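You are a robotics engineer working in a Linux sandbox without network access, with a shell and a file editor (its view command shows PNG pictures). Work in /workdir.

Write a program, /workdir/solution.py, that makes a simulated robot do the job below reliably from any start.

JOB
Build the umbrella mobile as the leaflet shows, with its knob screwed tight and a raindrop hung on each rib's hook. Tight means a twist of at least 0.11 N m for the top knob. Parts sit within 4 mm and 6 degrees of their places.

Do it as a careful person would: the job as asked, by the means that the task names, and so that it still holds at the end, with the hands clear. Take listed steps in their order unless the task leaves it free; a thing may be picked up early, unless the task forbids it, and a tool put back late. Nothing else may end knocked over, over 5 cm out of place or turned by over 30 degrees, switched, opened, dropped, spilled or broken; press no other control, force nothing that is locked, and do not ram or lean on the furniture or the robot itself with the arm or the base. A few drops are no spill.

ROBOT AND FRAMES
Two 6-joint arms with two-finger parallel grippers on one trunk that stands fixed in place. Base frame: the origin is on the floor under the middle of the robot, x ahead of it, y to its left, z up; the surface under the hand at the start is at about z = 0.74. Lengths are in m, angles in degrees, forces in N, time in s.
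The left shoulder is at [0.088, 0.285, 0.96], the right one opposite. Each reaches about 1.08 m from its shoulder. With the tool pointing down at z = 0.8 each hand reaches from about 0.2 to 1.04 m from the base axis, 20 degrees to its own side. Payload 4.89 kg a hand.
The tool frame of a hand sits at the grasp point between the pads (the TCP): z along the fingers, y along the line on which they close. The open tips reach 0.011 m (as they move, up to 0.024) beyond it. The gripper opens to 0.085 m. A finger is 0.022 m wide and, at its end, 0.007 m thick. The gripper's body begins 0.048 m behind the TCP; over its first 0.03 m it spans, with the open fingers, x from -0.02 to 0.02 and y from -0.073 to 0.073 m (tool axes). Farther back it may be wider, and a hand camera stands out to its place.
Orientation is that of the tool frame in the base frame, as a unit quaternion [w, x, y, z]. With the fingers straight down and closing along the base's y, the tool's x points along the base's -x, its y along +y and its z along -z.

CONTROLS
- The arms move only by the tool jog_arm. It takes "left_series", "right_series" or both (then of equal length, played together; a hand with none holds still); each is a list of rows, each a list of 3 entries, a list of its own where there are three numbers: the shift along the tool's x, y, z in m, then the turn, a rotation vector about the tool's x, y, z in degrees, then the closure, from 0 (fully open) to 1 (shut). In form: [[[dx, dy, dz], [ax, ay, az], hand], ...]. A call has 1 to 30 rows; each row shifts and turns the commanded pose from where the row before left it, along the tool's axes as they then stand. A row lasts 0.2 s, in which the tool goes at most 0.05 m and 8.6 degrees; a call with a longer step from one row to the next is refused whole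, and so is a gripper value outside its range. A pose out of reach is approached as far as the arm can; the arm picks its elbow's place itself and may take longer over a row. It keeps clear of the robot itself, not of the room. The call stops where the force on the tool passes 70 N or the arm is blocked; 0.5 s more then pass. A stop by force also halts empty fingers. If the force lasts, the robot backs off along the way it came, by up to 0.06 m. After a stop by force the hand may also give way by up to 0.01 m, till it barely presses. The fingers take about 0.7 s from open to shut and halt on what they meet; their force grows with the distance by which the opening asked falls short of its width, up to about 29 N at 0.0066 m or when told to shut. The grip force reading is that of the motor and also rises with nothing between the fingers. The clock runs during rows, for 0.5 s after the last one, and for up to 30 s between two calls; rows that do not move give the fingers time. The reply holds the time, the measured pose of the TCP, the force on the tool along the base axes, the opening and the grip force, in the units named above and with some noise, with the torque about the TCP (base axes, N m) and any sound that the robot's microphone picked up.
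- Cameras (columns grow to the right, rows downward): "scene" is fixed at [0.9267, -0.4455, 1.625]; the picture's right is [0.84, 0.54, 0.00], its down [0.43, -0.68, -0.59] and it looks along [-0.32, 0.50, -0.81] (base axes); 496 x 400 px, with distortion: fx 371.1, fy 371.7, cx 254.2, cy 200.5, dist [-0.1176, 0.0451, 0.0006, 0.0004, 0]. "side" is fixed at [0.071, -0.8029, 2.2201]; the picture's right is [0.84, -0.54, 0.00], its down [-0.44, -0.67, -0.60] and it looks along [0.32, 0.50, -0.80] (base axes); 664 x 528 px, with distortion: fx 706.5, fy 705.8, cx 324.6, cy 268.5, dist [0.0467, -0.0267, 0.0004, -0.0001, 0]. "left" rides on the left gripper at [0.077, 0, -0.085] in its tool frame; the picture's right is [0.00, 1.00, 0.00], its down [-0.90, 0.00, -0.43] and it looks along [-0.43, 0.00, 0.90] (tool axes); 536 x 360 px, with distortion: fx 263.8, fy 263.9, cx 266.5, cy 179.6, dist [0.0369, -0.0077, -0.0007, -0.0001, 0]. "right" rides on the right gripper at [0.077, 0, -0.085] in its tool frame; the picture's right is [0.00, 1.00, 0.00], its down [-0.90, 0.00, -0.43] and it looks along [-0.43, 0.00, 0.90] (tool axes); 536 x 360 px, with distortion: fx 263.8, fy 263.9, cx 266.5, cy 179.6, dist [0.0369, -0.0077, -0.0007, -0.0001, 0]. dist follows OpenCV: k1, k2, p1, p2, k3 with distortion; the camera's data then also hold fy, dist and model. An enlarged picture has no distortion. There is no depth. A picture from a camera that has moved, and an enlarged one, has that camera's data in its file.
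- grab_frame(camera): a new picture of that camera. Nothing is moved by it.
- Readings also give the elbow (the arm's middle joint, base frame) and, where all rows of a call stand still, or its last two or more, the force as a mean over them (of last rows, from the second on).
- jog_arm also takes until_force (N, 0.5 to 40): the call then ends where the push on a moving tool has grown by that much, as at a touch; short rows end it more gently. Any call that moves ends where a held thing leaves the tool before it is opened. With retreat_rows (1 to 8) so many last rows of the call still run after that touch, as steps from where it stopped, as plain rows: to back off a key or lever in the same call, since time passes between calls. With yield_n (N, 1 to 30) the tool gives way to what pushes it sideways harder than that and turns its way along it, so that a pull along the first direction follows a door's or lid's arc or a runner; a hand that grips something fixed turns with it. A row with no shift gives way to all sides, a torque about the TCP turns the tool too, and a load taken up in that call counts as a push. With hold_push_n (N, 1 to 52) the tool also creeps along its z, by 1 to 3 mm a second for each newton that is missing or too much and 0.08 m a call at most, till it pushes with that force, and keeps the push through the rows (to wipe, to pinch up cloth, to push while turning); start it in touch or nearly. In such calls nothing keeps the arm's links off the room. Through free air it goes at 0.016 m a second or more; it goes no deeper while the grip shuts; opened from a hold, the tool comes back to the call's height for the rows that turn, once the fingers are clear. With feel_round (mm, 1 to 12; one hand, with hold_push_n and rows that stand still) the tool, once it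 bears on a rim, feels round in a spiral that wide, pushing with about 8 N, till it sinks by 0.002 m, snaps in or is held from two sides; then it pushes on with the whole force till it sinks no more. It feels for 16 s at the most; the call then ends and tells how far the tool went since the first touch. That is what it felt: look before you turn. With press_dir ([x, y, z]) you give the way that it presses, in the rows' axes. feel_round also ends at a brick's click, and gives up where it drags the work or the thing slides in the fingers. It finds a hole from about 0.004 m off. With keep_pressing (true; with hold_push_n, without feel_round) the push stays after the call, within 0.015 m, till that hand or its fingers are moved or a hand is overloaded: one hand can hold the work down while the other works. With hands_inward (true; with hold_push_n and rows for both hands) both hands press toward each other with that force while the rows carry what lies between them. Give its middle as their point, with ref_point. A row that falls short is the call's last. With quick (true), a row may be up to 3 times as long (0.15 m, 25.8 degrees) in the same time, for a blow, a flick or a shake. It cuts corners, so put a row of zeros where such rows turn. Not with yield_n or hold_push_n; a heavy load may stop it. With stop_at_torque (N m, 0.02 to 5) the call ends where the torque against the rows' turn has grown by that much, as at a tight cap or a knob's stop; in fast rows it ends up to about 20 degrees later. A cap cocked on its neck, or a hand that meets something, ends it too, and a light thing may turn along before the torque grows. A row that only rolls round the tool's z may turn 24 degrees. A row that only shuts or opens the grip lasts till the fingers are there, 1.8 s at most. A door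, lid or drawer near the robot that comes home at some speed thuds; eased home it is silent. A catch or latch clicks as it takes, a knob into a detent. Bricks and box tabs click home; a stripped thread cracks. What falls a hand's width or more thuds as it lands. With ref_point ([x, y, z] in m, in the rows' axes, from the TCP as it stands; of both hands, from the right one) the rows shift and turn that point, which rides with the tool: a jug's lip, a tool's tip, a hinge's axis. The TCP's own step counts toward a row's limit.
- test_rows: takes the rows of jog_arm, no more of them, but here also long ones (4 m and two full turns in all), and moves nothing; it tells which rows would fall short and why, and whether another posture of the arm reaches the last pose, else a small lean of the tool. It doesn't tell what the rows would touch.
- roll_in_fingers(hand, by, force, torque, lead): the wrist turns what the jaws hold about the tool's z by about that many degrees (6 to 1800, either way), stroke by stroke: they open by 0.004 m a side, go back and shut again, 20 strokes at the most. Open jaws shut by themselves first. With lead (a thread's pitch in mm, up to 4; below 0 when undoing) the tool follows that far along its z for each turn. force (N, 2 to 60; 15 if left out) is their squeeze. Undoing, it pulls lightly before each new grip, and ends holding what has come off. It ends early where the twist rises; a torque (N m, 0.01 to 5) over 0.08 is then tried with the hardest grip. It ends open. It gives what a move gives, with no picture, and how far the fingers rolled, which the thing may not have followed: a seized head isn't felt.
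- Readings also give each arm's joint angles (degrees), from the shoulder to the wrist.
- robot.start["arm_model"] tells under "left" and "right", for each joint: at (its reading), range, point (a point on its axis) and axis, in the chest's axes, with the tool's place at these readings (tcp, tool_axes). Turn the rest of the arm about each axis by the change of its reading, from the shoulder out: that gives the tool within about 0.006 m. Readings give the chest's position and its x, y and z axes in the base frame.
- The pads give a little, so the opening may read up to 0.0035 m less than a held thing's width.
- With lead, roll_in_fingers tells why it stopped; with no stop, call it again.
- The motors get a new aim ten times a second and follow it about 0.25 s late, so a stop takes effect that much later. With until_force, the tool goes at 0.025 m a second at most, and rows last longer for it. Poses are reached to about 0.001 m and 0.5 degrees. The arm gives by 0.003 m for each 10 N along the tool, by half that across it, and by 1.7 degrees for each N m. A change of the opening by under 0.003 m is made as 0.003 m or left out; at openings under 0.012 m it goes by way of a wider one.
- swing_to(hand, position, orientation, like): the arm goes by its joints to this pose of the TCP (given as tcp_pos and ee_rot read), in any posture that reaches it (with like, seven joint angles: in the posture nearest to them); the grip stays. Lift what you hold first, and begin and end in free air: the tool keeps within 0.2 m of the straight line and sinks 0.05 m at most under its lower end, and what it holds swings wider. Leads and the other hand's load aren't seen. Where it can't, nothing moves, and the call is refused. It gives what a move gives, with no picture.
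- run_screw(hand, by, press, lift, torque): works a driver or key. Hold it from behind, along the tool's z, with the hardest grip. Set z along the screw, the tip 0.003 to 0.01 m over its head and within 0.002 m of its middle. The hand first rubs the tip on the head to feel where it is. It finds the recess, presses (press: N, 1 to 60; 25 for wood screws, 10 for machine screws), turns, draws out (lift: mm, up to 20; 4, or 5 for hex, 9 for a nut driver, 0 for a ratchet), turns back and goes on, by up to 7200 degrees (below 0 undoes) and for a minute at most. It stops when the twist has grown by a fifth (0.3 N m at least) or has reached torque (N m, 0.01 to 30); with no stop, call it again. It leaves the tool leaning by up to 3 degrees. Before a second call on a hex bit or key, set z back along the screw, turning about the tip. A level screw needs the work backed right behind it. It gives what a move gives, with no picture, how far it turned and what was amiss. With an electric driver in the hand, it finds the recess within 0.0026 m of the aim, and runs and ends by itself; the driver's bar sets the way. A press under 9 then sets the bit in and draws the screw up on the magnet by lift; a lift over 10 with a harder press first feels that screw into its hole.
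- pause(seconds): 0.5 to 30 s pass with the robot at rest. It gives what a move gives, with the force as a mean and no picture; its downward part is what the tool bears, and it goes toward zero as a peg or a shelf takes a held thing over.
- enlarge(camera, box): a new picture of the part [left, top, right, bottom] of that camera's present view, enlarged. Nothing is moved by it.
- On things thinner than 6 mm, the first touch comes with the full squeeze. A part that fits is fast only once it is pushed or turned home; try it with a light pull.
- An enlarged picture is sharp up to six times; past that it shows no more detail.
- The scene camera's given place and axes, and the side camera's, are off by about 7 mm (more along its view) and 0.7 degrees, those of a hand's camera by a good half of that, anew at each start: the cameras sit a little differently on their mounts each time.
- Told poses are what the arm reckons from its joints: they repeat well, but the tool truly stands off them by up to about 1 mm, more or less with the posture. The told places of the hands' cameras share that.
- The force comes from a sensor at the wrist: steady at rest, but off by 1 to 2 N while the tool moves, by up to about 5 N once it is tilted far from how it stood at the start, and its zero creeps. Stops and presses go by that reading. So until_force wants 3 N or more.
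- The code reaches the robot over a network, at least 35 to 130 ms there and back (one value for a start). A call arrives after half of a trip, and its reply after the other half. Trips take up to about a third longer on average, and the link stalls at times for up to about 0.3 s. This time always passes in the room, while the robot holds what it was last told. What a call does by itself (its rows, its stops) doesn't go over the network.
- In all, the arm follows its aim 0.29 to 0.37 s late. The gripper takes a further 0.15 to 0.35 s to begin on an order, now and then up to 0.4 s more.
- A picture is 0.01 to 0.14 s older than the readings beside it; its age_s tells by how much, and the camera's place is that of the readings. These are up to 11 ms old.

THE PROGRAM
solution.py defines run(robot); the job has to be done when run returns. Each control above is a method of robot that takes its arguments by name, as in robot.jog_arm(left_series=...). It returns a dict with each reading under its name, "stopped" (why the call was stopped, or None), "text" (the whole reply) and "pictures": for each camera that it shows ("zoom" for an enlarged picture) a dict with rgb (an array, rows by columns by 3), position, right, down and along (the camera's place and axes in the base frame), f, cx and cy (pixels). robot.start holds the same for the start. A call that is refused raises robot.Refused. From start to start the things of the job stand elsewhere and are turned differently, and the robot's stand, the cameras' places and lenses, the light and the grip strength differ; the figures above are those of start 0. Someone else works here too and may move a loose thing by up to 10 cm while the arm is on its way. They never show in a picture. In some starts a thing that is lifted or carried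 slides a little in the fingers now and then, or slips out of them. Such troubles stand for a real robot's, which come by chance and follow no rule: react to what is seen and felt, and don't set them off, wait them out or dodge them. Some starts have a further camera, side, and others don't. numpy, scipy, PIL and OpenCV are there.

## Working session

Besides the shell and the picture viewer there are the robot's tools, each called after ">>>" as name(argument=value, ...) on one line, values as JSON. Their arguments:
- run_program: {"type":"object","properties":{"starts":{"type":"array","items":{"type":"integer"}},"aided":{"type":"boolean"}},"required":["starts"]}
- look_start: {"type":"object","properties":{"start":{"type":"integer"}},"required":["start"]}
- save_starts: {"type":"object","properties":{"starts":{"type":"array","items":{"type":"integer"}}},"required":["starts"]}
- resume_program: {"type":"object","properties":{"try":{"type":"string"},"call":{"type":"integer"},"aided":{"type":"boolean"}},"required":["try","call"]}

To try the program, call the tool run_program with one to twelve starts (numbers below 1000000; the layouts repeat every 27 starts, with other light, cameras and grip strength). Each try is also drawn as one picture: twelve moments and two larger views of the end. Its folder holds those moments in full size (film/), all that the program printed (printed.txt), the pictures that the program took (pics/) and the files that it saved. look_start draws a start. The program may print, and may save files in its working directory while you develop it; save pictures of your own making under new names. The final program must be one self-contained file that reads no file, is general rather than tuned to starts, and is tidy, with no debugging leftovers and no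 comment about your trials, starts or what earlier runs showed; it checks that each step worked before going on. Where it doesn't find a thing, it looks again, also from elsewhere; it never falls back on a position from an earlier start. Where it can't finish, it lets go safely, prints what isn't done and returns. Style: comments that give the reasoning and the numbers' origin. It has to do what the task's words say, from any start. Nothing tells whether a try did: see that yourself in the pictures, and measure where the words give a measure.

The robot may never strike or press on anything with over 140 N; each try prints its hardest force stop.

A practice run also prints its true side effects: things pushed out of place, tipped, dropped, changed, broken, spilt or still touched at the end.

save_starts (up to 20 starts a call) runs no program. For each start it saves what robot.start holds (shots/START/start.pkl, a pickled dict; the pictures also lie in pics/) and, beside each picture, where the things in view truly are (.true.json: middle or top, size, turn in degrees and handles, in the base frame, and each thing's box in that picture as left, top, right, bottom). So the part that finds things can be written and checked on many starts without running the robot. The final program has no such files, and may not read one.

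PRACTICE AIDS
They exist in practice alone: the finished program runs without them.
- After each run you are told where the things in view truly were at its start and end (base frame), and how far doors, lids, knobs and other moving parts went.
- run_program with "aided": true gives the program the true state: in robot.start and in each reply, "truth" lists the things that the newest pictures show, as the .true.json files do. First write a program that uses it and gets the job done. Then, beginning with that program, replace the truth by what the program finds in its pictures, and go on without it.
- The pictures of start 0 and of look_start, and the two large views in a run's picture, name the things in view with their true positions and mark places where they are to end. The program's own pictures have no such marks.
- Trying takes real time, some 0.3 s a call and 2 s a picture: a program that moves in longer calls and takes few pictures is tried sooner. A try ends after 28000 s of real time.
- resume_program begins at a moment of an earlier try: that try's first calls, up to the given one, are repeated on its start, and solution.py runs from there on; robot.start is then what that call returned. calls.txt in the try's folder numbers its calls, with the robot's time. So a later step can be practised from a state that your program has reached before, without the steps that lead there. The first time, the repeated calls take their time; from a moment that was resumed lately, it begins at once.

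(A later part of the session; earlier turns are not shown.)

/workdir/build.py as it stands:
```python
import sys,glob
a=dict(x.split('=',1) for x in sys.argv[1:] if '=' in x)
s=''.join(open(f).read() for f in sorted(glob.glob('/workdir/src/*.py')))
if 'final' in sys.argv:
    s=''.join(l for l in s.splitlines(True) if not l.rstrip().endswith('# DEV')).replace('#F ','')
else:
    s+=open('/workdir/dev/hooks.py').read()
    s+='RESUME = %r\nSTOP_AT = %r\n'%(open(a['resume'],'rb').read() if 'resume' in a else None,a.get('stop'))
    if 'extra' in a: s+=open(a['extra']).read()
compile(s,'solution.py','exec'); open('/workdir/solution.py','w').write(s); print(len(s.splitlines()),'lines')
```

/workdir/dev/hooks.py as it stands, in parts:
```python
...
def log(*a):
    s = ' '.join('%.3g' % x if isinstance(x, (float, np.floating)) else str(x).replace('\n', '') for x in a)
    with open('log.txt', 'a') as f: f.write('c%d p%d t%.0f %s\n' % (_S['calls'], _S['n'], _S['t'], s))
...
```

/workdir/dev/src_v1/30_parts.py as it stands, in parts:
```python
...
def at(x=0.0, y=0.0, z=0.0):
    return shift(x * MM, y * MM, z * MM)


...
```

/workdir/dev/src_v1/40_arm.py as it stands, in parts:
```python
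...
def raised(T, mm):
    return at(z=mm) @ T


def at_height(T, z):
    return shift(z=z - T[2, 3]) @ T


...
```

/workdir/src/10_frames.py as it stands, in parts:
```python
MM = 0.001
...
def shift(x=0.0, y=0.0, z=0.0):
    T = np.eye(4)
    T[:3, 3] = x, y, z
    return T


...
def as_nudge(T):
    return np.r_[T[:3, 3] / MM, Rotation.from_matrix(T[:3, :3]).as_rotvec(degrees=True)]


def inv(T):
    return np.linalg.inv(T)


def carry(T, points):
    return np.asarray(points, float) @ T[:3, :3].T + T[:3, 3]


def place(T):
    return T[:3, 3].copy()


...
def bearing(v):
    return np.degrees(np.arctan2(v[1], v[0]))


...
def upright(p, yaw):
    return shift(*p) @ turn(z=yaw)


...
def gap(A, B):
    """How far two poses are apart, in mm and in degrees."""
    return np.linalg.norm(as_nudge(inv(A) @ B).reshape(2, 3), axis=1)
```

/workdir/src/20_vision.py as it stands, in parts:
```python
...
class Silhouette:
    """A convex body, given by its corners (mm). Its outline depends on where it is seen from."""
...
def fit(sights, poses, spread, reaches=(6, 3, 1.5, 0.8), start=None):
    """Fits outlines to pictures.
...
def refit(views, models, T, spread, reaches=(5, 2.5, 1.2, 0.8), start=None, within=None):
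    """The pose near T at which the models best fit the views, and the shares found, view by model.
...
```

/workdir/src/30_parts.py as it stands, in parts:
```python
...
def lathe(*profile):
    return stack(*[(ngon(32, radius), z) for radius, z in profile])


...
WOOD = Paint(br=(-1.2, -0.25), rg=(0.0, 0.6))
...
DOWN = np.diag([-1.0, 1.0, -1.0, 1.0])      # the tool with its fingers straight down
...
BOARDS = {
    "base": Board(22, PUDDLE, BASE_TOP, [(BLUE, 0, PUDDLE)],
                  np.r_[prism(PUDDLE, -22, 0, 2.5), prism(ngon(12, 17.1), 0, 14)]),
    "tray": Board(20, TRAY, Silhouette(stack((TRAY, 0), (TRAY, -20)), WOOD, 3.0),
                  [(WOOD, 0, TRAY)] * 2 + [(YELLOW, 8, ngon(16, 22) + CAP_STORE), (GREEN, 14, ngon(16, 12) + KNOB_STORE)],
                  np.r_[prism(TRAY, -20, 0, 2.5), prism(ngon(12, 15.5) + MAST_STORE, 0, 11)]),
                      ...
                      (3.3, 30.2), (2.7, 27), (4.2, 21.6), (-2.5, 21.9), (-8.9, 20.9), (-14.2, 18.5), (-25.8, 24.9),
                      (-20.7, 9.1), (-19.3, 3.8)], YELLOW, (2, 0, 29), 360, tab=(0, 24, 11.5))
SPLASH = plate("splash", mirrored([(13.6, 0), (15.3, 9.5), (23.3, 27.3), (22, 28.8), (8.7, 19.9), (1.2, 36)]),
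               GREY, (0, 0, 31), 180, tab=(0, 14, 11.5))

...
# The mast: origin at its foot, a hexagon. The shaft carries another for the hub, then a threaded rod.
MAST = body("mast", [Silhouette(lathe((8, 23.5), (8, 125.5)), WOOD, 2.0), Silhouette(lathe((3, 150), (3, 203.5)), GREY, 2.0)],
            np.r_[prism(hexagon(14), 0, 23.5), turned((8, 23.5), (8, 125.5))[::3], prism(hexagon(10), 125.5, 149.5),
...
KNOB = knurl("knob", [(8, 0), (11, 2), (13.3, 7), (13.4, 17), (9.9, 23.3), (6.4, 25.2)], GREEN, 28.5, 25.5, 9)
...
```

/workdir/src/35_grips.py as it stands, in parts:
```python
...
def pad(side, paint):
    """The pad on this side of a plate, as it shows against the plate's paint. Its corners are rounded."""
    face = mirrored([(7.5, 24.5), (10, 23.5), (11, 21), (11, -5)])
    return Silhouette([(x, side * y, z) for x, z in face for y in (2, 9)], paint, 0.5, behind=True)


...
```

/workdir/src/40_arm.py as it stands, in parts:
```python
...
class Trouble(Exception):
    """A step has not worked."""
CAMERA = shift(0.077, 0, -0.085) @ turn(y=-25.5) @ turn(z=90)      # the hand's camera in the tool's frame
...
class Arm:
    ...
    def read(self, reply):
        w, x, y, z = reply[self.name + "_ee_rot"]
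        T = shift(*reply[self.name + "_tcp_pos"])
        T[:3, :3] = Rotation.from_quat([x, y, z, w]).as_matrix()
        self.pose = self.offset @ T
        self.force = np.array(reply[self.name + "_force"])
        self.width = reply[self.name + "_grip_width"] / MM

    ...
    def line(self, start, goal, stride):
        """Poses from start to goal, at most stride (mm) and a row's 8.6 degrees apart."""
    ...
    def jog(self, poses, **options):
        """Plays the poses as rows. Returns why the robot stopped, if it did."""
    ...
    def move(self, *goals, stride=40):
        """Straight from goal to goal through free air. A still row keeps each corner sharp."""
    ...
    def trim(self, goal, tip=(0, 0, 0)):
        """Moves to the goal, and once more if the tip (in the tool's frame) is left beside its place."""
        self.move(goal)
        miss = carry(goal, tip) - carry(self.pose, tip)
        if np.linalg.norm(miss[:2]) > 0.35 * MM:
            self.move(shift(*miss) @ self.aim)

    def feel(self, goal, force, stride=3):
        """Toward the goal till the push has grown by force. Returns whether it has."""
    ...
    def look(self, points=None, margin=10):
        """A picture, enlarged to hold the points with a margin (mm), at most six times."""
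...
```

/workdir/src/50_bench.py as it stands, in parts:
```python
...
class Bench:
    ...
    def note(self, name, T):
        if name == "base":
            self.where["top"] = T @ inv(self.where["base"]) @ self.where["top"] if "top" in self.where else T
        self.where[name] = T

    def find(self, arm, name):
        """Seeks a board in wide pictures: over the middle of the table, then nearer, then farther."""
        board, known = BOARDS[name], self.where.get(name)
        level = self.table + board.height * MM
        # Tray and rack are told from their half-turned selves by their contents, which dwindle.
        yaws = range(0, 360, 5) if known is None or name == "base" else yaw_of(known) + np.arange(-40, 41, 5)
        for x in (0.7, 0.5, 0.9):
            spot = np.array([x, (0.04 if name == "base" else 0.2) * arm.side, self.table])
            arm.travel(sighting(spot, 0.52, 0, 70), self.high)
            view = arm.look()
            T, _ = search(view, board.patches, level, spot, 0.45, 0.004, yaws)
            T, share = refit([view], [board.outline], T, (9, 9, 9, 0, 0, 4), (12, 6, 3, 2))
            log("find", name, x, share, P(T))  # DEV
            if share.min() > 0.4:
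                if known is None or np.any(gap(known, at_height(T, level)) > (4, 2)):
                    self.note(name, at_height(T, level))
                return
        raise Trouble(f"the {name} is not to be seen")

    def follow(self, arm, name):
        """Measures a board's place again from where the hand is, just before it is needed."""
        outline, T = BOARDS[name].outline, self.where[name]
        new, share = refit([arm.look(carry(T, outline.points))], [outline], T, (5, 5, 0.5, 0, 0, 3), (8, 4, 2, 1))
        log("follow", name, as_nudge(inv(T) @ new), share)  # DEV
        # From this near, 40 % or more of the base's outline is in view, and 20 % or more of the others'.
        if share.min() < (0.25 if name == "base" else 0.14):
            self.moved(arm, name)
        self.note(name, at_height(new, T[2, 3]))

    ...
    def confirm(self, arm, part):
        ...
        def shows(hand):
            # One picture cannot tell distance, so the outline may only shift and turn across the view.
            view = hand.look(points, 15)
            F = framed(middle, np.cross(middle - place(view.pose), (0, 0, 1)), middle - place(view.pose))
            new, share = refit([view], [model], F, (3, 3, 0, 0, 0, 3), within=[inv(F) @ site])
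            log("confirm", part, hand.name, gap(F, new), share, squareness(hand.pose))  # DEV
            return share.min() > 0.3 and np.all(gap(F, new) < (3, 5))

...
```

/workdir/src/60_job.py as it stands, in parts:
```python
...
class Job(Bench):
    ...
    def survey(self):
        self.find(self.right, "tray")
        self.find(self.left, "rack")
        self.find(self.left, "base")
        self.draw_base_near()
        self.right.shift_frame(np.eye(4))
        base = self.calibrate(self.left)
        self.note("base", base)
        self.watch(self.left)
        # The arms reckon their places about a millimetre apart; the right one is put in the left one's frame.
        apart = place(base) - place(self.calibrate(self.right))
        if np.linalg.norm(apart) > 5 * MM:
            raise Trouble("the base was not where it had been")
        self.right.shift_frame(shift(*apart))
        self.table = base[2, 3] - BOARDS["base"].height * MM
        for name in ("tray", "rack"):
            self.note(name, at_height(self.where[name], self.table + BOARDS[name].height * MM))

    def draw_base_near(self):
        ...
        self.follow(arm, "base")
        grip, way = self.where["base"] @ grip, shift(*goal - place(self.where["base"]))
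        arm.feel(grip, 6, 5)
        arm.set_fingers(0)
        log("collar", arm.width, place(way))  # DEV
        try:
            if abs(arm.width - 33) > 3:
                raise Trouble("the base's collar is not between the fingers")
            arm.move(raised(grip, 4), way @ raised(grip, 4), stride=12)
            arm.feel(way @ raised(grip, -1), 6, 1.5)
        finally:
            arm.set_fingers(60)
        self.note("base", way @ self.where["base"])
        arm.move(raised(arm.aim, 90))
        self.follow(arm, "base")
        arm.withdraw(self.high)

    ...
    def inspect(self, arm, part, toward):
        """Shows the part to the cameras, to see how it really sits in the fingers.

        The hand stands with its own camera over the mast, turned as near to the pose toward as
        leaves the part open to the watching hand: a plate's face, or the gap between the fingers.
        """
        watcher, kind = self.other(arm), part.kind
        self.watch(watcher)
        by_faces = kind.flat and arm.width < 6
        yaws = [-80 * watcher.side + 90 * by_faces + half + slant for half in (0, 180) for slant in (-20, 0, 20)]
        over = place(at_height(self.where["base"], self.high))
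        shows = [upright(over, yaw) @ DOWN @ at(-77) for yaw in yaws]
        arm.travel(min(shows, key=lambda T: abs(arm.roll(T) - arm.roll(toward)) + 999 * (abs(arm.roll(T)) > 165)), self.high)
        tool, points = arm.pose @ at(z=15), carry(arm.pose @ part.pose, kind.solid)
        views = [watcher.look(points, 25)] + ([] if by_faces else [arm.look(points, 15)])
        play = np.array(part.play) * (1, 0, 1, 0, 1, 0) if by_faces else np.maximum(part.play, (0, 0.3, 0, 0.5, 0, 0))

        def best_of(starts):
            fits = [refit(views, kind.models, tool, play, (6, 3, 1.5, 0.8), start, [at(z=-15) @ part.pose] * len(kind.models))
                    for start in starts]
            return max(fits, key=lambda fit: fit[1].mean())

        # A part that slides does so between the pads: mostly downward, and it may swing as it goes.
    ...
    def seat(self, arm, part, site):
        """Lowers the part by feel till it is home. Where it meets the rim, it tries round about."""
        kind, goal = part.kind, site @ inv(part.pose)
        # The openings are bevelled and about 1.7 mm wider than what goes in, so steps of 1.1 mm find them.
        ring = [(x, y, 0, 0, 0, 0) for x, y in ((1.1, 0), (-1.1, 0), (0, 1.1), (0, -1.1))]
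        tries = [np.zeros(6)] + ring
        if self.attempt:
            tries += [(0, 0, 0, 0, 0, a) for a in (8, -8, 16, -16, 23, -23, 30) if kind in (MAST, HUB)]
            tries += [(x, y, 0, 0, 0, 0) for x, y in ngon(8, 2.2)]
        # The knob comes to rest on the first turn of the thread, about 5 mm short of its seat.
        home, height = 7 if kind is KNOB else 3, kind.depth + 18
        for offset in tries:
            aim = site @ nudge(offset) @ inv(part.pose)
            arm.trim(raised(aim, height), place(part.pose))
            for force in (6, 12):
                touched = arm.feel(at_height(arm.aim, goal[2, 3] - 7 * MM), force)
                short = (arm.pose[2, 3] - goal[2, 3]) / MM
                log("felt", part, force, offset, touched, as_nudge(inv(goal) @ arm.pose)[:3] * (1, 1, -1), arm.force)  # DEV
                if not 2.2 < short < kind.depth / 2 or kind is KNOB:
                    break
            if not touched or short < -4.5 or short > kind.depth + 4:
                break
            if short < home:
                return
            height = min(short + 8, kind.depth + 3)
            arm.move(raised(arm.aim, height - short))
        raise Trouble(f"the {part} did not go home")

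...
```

View /workdir/v/a.png

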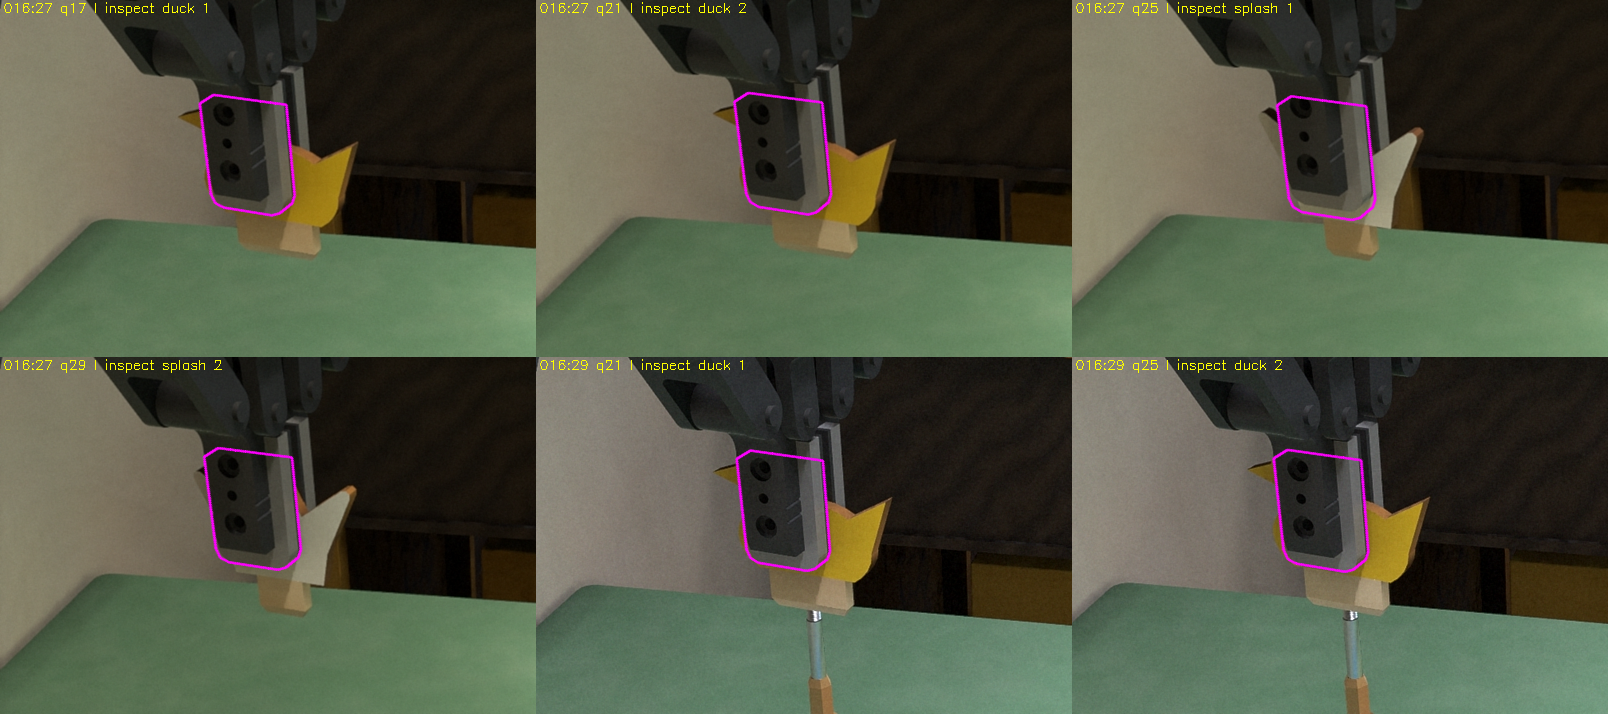

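```bash
cd /workdir; python3 - <<'E'
def sub(p,*pairs):
    s=open(p).read()
    for a,b in pairs:
        assert s.count(a)==1,(a,s.count(a)); s=s.replace(a,b)
    open(p,'w').write(s)
open('/workdir/dev/sub.py','w').write('''def sub(p,*pairs):
    p='/workdir/'+p; s=open(p).read()
    for a,b in pairs:
        assert s.count(a)==1,(a,s.count(a)); s=s.replace(a,b)
    open(p,'w').write(s)
''')
sub('src/30_parts.py',("YELLOW, (2, 0, 29)","YELLOW, (1, 0, 30)"),("GREY, (0, 0, 31)","GREY, (0, 0, 32)"),
 ("Silhouette(lathe((8, 23.5), (8, 125.5)), WOOD, 2.0)","Silhouette(lathe((6, 0), (7.6, 1.5), (8, 23.5), (8, 125.5)), WOOD, 2.0)"))
sub('src/40_arm.py',('''        """Moves to the goal, and once more if the tip (in the tool's frame) is left beside its place."""
        self.move(goal)
        miss = carry(goal, tip) - carry(self.pose, tip)
        if np.linalg.norm(miss[:2]) > 0.35 * MM:
            self.move(shift(*miss) @ self.aim)
''','''        """Moves to the goal, and on if friction leaves the tip (in the tool's frame) beside its place."""
        self.move(goal)
        for slack in (0.35, 0.5):
            miss = carry(goal, tip) - carry(self.pose, tip)
            if np.linalg.norm(miss[:2]) > slack * MM:
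                self.move(shift(*miss) @ self.aim)
'''))
sub('src/50_bench.py',('''        new, share = refit([arm.look(carry(T, outline.points))], [outline], T, (5, 5, 0.5, 0, 0, 3), (8, 4, 2, 1))
''','''        # The upper and lower edges of tray and rack look alike, and may show as little as 4 mm apart.
        reaches = (8, 4, 2, 1) if name == "base" else (2.5, 1.5, 1)
        new, share = refit([arm.look(carry(T, outline.points))], [outline], T, (4, 4, 0.5, 0, 0, 2), reaches)
'''),("np.all(gap(F, new) < (3, 5))","np.all(gap(F, new) < (3.5, 5))"))
sub('src/60_job.py',('''        for name in ("tray", "rack"):
            self.note(name, at_height(self.where[name], self.table + BOARDS[name].height * MM))
''','''        # With the cameras' mounts known, tray and rack are found to a millimetre or two.
        for arm, name in ((self.right, "tray"), (self.left, "rack")):
            self.find(arm, name, anew=True)
'''),('''            arm.move(raised(grip, 4), way @ raised(grip, 4), stride=12)
            arm.feel(way @ raised(grip, -1), 6, 1.5)
''','''            # Its weight of 10 N takes up 3 mm of the lift.
            if arm.jog(arm.line(grip, raised(grip, 7), 4) + arm.line(raised(grip, 7), way @ raised(grip, 7), 12)):
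                raise Trouble("the base does not move")
            arm.feel(way @ raised(grip, -1), 9, 1.5)
'''),('''        yaws = [-80 * watcher.side + 90 * by_faces + half + slant for half in (0, 180) for slant in (-20, 0, 20)]
        over = place(at_height(self.where["base"], self.high))
        shows = [upright(over, yaw) @ DOWN @ at(-77) for yaw in yaws]
''','''        shows = []
        for yaw in (90 * by_faces, 90 * by_faces + 180):
            tcp = place(upright(place(at_height(self.where["base"], self.high)), yaw - 80 * watcher.side) @ at(77))
            shows.append(upright(tcp, yaw + bearing(tcp - place(watcher.pose @ CAMERA))) @ DOWN)
'''),('''            return max(fits, key=lambda fit: fit[1].mean())
''','''            return max(fits, key=lambda fit: fit[1].mean() + 0.05 * (fit is fits[0]))

        # The arms agree to a millimetre or two only, so a plate is measured from the pad in front of it.
        if by_faces:
            near_pad = pad(np.sign(carry(inv(tool), place(views[0].pose))[1]), kind.models[0].paint)
            seen, share = refit(views, [near_pad], arm.pose, (1, 0, 1, 0, 0, 0), (3, 1.5, 0.8))
            log("pad", as_nudge(inv(arm.pose) @ seen), share)  # DEV
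            tool = seen @ at(z=15)
'''),('''        home, height = 7 if kind is KNOB else 3, kind.depth + 18
''','''        home, height = 7 if kind is KNOB else min(kind.depth, 18) / 3, kind.depth + 18
'''),("goal[2, 3] - 7 * MM), force)","goal[2, 3] - 9 * MM), force)"),
("if not touched or short < -4.5 or short > kind.depth + 4:","if not touched or short > kind.depth + 5:"))
sub('src/50_bench.py',("def find(self, arm, name):","def find(self, arm, name, anew=False):"),
 ("if known is None or np.any(","if known is None or anew or np.any("))
E
python3 build.py
```

```text
1755 lines
```

>>> run_program(starts=[27,29,30,32,34,37])

```text
start 27: the program ran to its end; ended at 1148 s after 522 calls; force stops 0; side effects: none; picture: runs/017_start27/film.png
truly, at the start (base frame, m): puddle base middle [0.659, 0.022, 0.758], turned -18.0 degrees; plywood duck middle [0.6, -0.352, 0.772], turned -54.0 degrees; plywood duck middle [0.637, -0.326, 0.772], turned -54.0 degrees; plywood splash middle [0.674, -0.299, 0.772], turned -54.0 degrees; plywood splash middle [0.712, -0.272, 0.772], turned -54.0 degrees; mobile mast middle [0.653, -0.149, 0.849], turned -54.0 degrees; slotted hub middle [0.541, -0.246, 0.772], turned -54.0 degrees; umbrella rib middle [0.634, 0.234, 0.782], turned -92.0 degrees; hanging raindrop middle [0.639, 0.349, 0.781], turned -92.0 degrees; umbrella rib middle [0.67, 0.233, 0.782], turned -92.0 degrees; hanging raindrop middle [0.675, 0.348, 0.781], turned -92.0 degrees; umbrella rib middle [0.706, 0.231, 0.782], turned -92.0 degrees; hanging raindrop middle [0.711, 0.346, 0.781], turned -92.0 degrees; umbrella rib middle [0.742, 0.23, 0.782], turned -92.0 degrees; hanging raindrop middle [0.747, 0.345, 0.781], turned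 -92.0 degrees; umbrella rib middle [0.778, 0.228, 0.782], turned -92.0 degrees
truly, at the end (base frame, m): puddle base middle [0.659, 0.022, 0.758], turned -18.0 degrees; plywood duck middle [0.683, -0.034, 0.774], turned -18.0 degrees; plywood duck middle [0.594, -0.005, 0.774], turned -18.0 degrees; plywood splash middle [0.712, 0.036, 0.774], turned -18.0 degrees; plywood splash middle [0.613, 0.069, 0.774], turned 162.0 degrees; mobile mast middle [0.652, 0.02, 0.853], turned -79.0 degrees; slotted hub middle [0.652, 0.02, 0.89], turned -18.0 degrees; umbrella rib middle [0.711, 0.001, 0.904], turned -18.0 degrees; hanging raindrop middle [0.75, -0.012, 0.876], turned 73.0 degrees; umbrella rib middle [0.593, 0.039, 0.905], turned 162.0 degrees; hanging raindrop middle [0.553, 0.053, 0.878], turned 72.0 degrees; umbrella rib middle [0.698, 0.062, 0.904], turned 42.0 degrees; hanging raindrop middle [0.729, 0.09, 0.876], turned 132.0 degrees; umbrella rib middle [0.605, -0.021, 0.905], turned -138.0 degrees; hanging raindrop middle [0.574, -0.049, 0.877], turned 132.0 degrees; umbrella rib middle [0.639, 0.081, 0.905], turned 102.0 degrees
Trouble: the left hand stopped on its way (it fell short).
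The mobile is built and its knob is tight.

start 29: the program ran to its end; ended at 2034 s after 1094 calls; force stops 0; side effects: none; picture: runs/017_start29/film.png
truly, at the start (base frame, m): puddle base middle [0.715, -0.019, 0.758], turned -10.0 degrees; plywood duck middle [0.654, -0.343, 0.772], turned -94.0 degrees; plywood duck middle [0.699, -0.346, 0.772], turned -94.0 degrees; plywood splash middle [0.745, -0.349, 0.772], turned -94.0 degrees; plywood splash middle [0.791, -0.352, 0.772], turned -94.0 degrees; mobile mast middle [0.825, -0.221, 0.849], turned -94.0 degrees; slotted hub middle [0.677, -0.224, 0.772], turned -94.0 degrees; umbrella rib middle [0.573, 0.19, 0.782], turned -63.0 degrees; hanging raindrop middle [0.521, 0.293, 0.781], turned -63.0 degrees; umbrella rib middle [0.605, 0.206, 0.782], turned -63.0 degrees; hanging raindrop middle [0.553, 0.309, 0.781], turned -63.0 degrees; umbrella rib middle [0.637, 0.223, 0.782], turned -63.0 degrees; hanging raindrop middle [0.585, 0.325, 0.781], turned -63.0 degrees; umbrella rib middle [0.669, 0.239, 0.782], turned -63.0 degrees; hanging raindrop middle [0.617, 0.341, 0.781], turned -63.0 degrees; umbrella rib middle [0.701, 0.255, 0.782], turned -63.0 degrees
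truly, at the end (base frame, m): puddle base middle [0.682, -0.001, 0.758], turned -10.0 degrees; plywood duck middle [0.714, -0.054, 0.774], turned -10.0 degrees; plywood duck middle [0.621, -0.037, 0.774], turned -11.0 degrees; plywood splash middle [0.733, 0.02, 0.774], turned -10.0 degrees; plywood splash middle [0.631, 0.038, 0.774], turned 170.0 degrees; mobile mast middle [0.675, -0.004, 0.853], turned -130.0 degrees; slotted hub middle [0.675, -0.005, 0.89], turned -70.0 degrees; umbrella rib middle [0.737, -0.015, 0.904], turned -10.0 degrees; hanging raindrop middle [0.778, -0.023, 0.876], turned -100.0 degrees; umbrella rib middle [0.614, 0.006, 0.905], turned 170.0 degrees; hanging raindrop middle [0.574, 0.014, 0.878], turned -100.0 degrees; umbrella rib middle [0.715, 0.043, 0.905], turned 50.0 degrees; hanging raindrop middle [0.742, 0.075, 0.878], turned -40.0 degrees; umbrella rib middle [0.635, -0.052, 0.904], turned -130.0 degrees; hanging raindrop middle [0.609, -0.084, 0.876], turned -40.0 degrees; umbrella rib middle [0.654, 0.053, 0.906], turned 110.0 degrees
Trouble: the mast did not go home.
Trouble: the mast did not go home.
Trouble: the mast did not go home.
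Trouble: the mast did not go home.
Trouble: the mast did not go home.
Trouble: the mast did not go home.
Trouble: the mast did not go home.
The mobile is built and its knob is tight.

start 30: the program ran to its end; ended at 1136 s after 521 calls; force stops 0; side effects: none; picture: runs/017_start30/film.png
truly, at the start (base frame, m): puddle base middle [0.454, 0.01, 0.758], turned -28.0 degrees; plywood duck middle [0.485, -0.328, 0.772], turned -100.0 degrees; plywood duck middle [0.53, -0.336, 0.772], turned -100.0 degrees; plywood splash middle [0.575, -0.343, 0.772], turned -100.0 degrees; plywood splash middle [0.621, -0.351, 0.772], turned -100.0 degrees; mobile mast middle [0.667, -0.223, 0.849], turned -100.0 degrees; slotted hub middle [0.519, -0.212, 0.772], turned -100.0 degrees; umbrella rib middle [0.521, 0.233, 0.782], turned -92.0 degrees; hanging raindrop middle [0.524, 0.348, 0.781], turned -92.0 degrees; umbrella rib middle [0.557, 0.232, 0.782], turned -92.0 degrees; hanging raindrop middle [0.56, 0.347, 0.781], turned -92.0 degrees; umbrella rib middle [0.592, 0.231, 0.782], turned -92.0 degrees; hanging raindrop middle [0.596, 0.346, 0.781], turned -92.0 degrees; umbrella rib middle [0.628, 0.23, 0.782], turned -92.0 degrees; hanging raindrop middle [0.632, 0.345, 0.781], turned -92.0 degrees; umbrella rib middle [0.664, 0.228, 0.782], turned -92.0 degrees
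truly, at the end (base frame, m): puddle base middle [0.454, 0.01, 0.758], turned -28.0 degrees; plywood duck middle [0.468, -0.049, 0.774], turned -28.0 degrees; plywood duck middle [0.384, -0.005, 0.774], turned -28.0 degrees; plywood splash middle [0.508, 0.016, 0.774], turned 152.0 degrees; plywood splash middle [0.416, 0.064, 0.774], turned 152.0 degrees; mobile mast middle [0.446, 0.01, 0.853], turned -28.0 degrees; slotted hub middle [0.447, 0.01, 0.89], turned -28.0 degrees; umbrella rib middle [0.502, -0.02, 0.904], turned -28.0 degrees; hanging raindrop middle [0.538, -0.039, 0.876], turned 63.0 degrees; umbrella rib middle [0.392, 0.039, 0.905], turned 152.0 degrees; hanging raindrop middle [0.356, 0.059, 0.878], turned 62.0 degrees; umbrella rib middle [0.5, 0.042, 0.904], turned 32.0 degrees; hanging raindrop middle [0.534, 0.065, 0.876], turned 123.0 degrees; umbrella rib middle [0.394, -0.023, 0.905], turned -148.0 degrees; hanging raindrop middle [0.36, -0.046, 0.877], turned 122.0 degrees; umbrella rib middle [0.445, 0.071, 0.905], turned 92.0 degrees
The mobile is built and its knob is tight.

start 32: the program ran to its end; ended at 1242 s after 805 calls; force stops 0; side effects: none; picture: runs/017_start32/film.png
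truly, at the start (base frame, m): puddle base middle [0.566, -0.037, 0.758], turned 10.0 degrees; plywood duck middle [0.676, -0.32, 0.772], turned -108.0 degrees; plywood duck middle [0.72, -0.334, 0.772], turned -108.0 degrees; plywood splash middle [0.764, -0.348, 0.772], turned -108.0 degrees; plywood splash middle [0.808, -0.362, 0.772], turned -108.0 degrees; mobile mast middle [0.871, -0.241, 0.849], turned -108.0 degrees; slotted hub middle [0.726, -0.21, 0.772], turned -108.0 degrees; umbrella rib middle [0.553, 0.224, 0.782], turned -85.0 degrees; hanging raindrop middle [0.543, 0.339, 0.781], turned -85.0 degrees; umbrella rib middle [0.589, 0.227, 0.782], turned -85.0 degrees; hanging raindrop middle [0.579, 0.342, 0.781], turned -85.0 degrees; umbrella rib middle [0.625, 0.231, 0.782], turned -85.0 degrees; hanging raindrop middle [0.615, 0.345, 0.781], turned -85.0 degrees; umbrella rib middle [0.661, 0.234, 0.782], turned -85.0 degrees; hanging raindrop middle [0.651, 0.348, 0.781], turned -85.0 degrees; umbrella rib middle [0.697, 0.237, 0.782], turned -85.0 degrees
truly, at the end (base frame, m): puddle base middle [0.566, -0.038, 0.758], turned 10.0 degrees; plywood duck middle [0.614, -0.076, 0.774], turned 10.0 degrees; plywood duck middle [0.522, -0.092, 0.774], turned 10.0 degrees; plywood splash middle [0.606, 0.0, 0.774], turned -170.0 degrees; plywood splash middle [0.503, -0.018, 0.774], turned -170.0 degrees; mobile mast middle [0.55, -0.25, 0.748], turned -90.0 degrees; slotted hub middle [0.727, -0.21, 0.772], turned -107.0 degrees; umbrella rib middle [0.553, 0.224, 0.782], turned -85.0 degrees; hanging raindrop middle [0.543, 0.339, 0.781], turned -85.0 degrees; umbrella rib middle [0.589, 0.227, 0.782], turned -85.0 degrees; hanging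 raindrop middle [0.579, 0.342, 0.781], turned -85.0 degrees; umbrella rib middle [0.625, 0.231, 0.782], turned -85.0 degrees; hanging raindrop middle [0.615, 0.345, 0.781], turned -85.0 degrees; umbrella rib middle [0.661, 0.234, 0.782], turned -85.0 degrees; hanging raindrop middle [0.651, 0.348, 0.781], turned -85.0 degrees; umbrella rib middle [0.697, 0.237, 0.782], turned -85.0 degrees
Trouble: the mast did not go home.
Trouble: the mast did not go home.
Trouble: the mast did not go home.
Trouble: the mast did not go home.
Trouble: the mast did not go home.
Trouble: the mast did not go home.
Trouble: the mast did not go home.
Trouble: the mast did not go home.
Giving up: 8 tries at one step have failed.
Not built in: mast, hub, rib 1, rib 2, rib 3, rib 4, rib 5, rib 6, cap, knob, drop 1, drop 2, drop 3, drop 4, drop 5, drop 6

start 34: the program ran to its end; ended at 1249 s after 565 calls; force stops 0; side effects: none; picture: runs/017_start34/film.png
truly, at the start (base frame, m): puddle base middle [0.735, -0.023, 0.758], turned 178.0 degrees; plywood duck middle [0.634, -0.336, 0.772], turned -76.0 degrees; plywood duck middle [0.678, -0.325, 0.772], turned -76.0 degrees; plywood splash middle [0.723, -0.313, 0.772], turned -76.0 degrees; plywood splash middle [0.768, -0.302, 0.772], turned -76.0 degrees; mobile mast middle [0.759, -0.166, 0.849], turned -76.0 degrees; slotted hub middle [0.618, -0.215, 0.772], turned -76.0 degrees; umbrella rib middle [0.569, 0.276, 0.782], turned -117.0 degrees; hanging raindrop middle [0.621, 0.378, 0.781], turned -117.0 degrees; umbrella rib middle [0.601, 0.259, 0.782], turned -117.0 degrees; hanging raindrop middle [0.653, 0.362, 0.781], turned -117.0 degrees; umbrella rib middle [0.633, 0.243, 0.782], turned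 -117.0 degrees; hanging raindrop middle [0.685, 0.346, 0.781], turned -117.0 degrees; umbrella rib middle [0.666, 0.227, 0.782], turned -117.0 degrees; hanging raindrop middle [0.717, 0.33, 0.781], turned -117.0 degrees; umbrella rib middle [0.698, 0.211, 0.782], turned -117.0 degrees
truly, at the end (base frame, m): puddle base middle [0.664, -0.013, 0.758], turned 178.0 degrees; plywood duck middle [0.624, 0.034, 0.774], turned 179.0 degrees; plywood duck middle [0.718, 0.031, 0.774], turned 179.0 degrees; plywood splash middle [0.617, -0.042, 0.774], turned -2.0 degrees; plywood splash middle [0.721, -0.045, 0.774], turned 179.0 degrees; mobile mast middle [0.67, -0.009, 0.853], turned -61.0 degrees; slotted hub middle [0.67, -0.009, 0.89], turned -62.0 degrees; umbrella rib middle [0.608, -0.007, 0.904], turned 178.0 degrees; hanging raindrop middle [0.566, -0.005, 0.876], turned 87.0 degrees; umbrella rib middle [0.732, -0.012, 0.905], turned -2.0 degrees; hanging raindrop middle [0.774, -0.013, 0.878], turned 88.0 degrees; umbrella rib middle [0.637, -0.062, 0.904], turned -122.0 degrees; hanging raindrop middle [0.615, -0.098, 0.875], turned 148.0 degrees; umbrella rib middle [0.703, 0.043, 0.905], turned 58.0 degrees; hanging raindrop middle [0.726, 0.078, 0.878], turned 148.0 degrees; umbrella rib middle [0.699, -0.064, 0.904], turned -62.0 degrees
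Trouble: the mast did not go home.
Trouble: the drop 1 has slipped out of the fingers.
The mobile is built and its knob is tight.

start 37: the program ran to its end; ended at 1830 s after 940 calls; force stops 0; side effects: none; picture: runs/017_start37/film.png
truly, at the start (base frame, m): puddle base middle [0.64, 0.046, 0.758], turned -45.0 degrees; plywood duck middle [0.615, -0.269, 0.772], turned -92.0 degrees; plywood duck middle [0.661, -0.271, 0.772], turned -92.0 degrees; plywood splash middle [0.707, -0.272, 0.772], turned -92.0 degrees; plywood splash middle [0.753, -0.274, 0.772], turned -92.0 degrees; mobile mast middle [0.782, -0.141, 0.849], turned -92.0 degrees; slotted hub middle [0.634, -0.149, 0.772], turned -92.0 degrees; umbrella rib middle [0.747, 0.299, 0.782], turned -93.0 degrees; hanging raindrop middle [0.754, 0.414, 0.781], turned -93.0 degrees; umbrella rib middle [0.783, 0.297, 0.782], turned -93.0 degrees; hanging raindrop middle [0.789, 0.412, 0.781], turned -93.0 degrees; umbrella rib middle [0.819, 0.295, 0.782], turned -93.0 degrees; hanging raindrop middle [0.825, 0.409, 0.781], turned -93.0 degrees; umbrella rib middle [0.855, 0.293, 0.782], turned -93.0 degrees; hanging raindrop middle [0.861, 0.407, 0.781], turned -93.0 degrees; umbrella rib middle [0.891, 0.29, 0.782], turned -93.0 degrees
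truly, at the end (base frame, m): puddle base middle [0.63, 0.063, 0.758], turned -45.0 degrees; plywood duck middle [0.626, 0.002, 0.774], turned -45.0 degrees; plywood duck middle [0.56, 0.069, 0.774], turned -45.0 degrees; plywood splash middle [0.684, 0.051, 0.774], turned 135.0 degrees; plywood splash middle [0.611, 0.125, 0.774], turned 135.0 degrees; mobile mast middle [0.623, 0.064, 0.853], turned 135.0 degrees; slotted hub middle [0.623, 0.064, 0.89], turned -45.0 degrees; umbrella rib middle [0.666, 0.02, 0.904], turned -45.0 degrees; hanging raindrop middle [0.697, -0.011, 0.875], turned -135.0 degrees; umbrella rib middle [0.579, 0.108, 0.905], turned 135.0 degrees; hanging raindrop middle [0.55, 0.139, 0.878], turned -135.0 degrees; umbrella rib middle [0.683, 0.08, 0.904], turned 15.0 degrees; hanging raindrop middle [0.723, 0.091, 0.876], turned 105.0 degrees; umbrella rib middle [0.563, 0.049, 0.905], turned -166.0 degrees; hanging raindrop middle [0.523, 0.039, 0.878], turned 105.0 degrees; umbrella rib middle [0.639, 0.124, 0.905], turned 75.0 degrees
Trouble: the base was not where it had been.
Trouble: the mast did not go home.
Trouble: the mast does not show in its place.
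Trouble: the mast did not go home.
Trouble: the mast did not go home.
Trouble: the left hand stopped on its way (it fell short).
Trouble: the drop 5 has slipped out of the fingers.
The mobile is built and its knob is tight.
```

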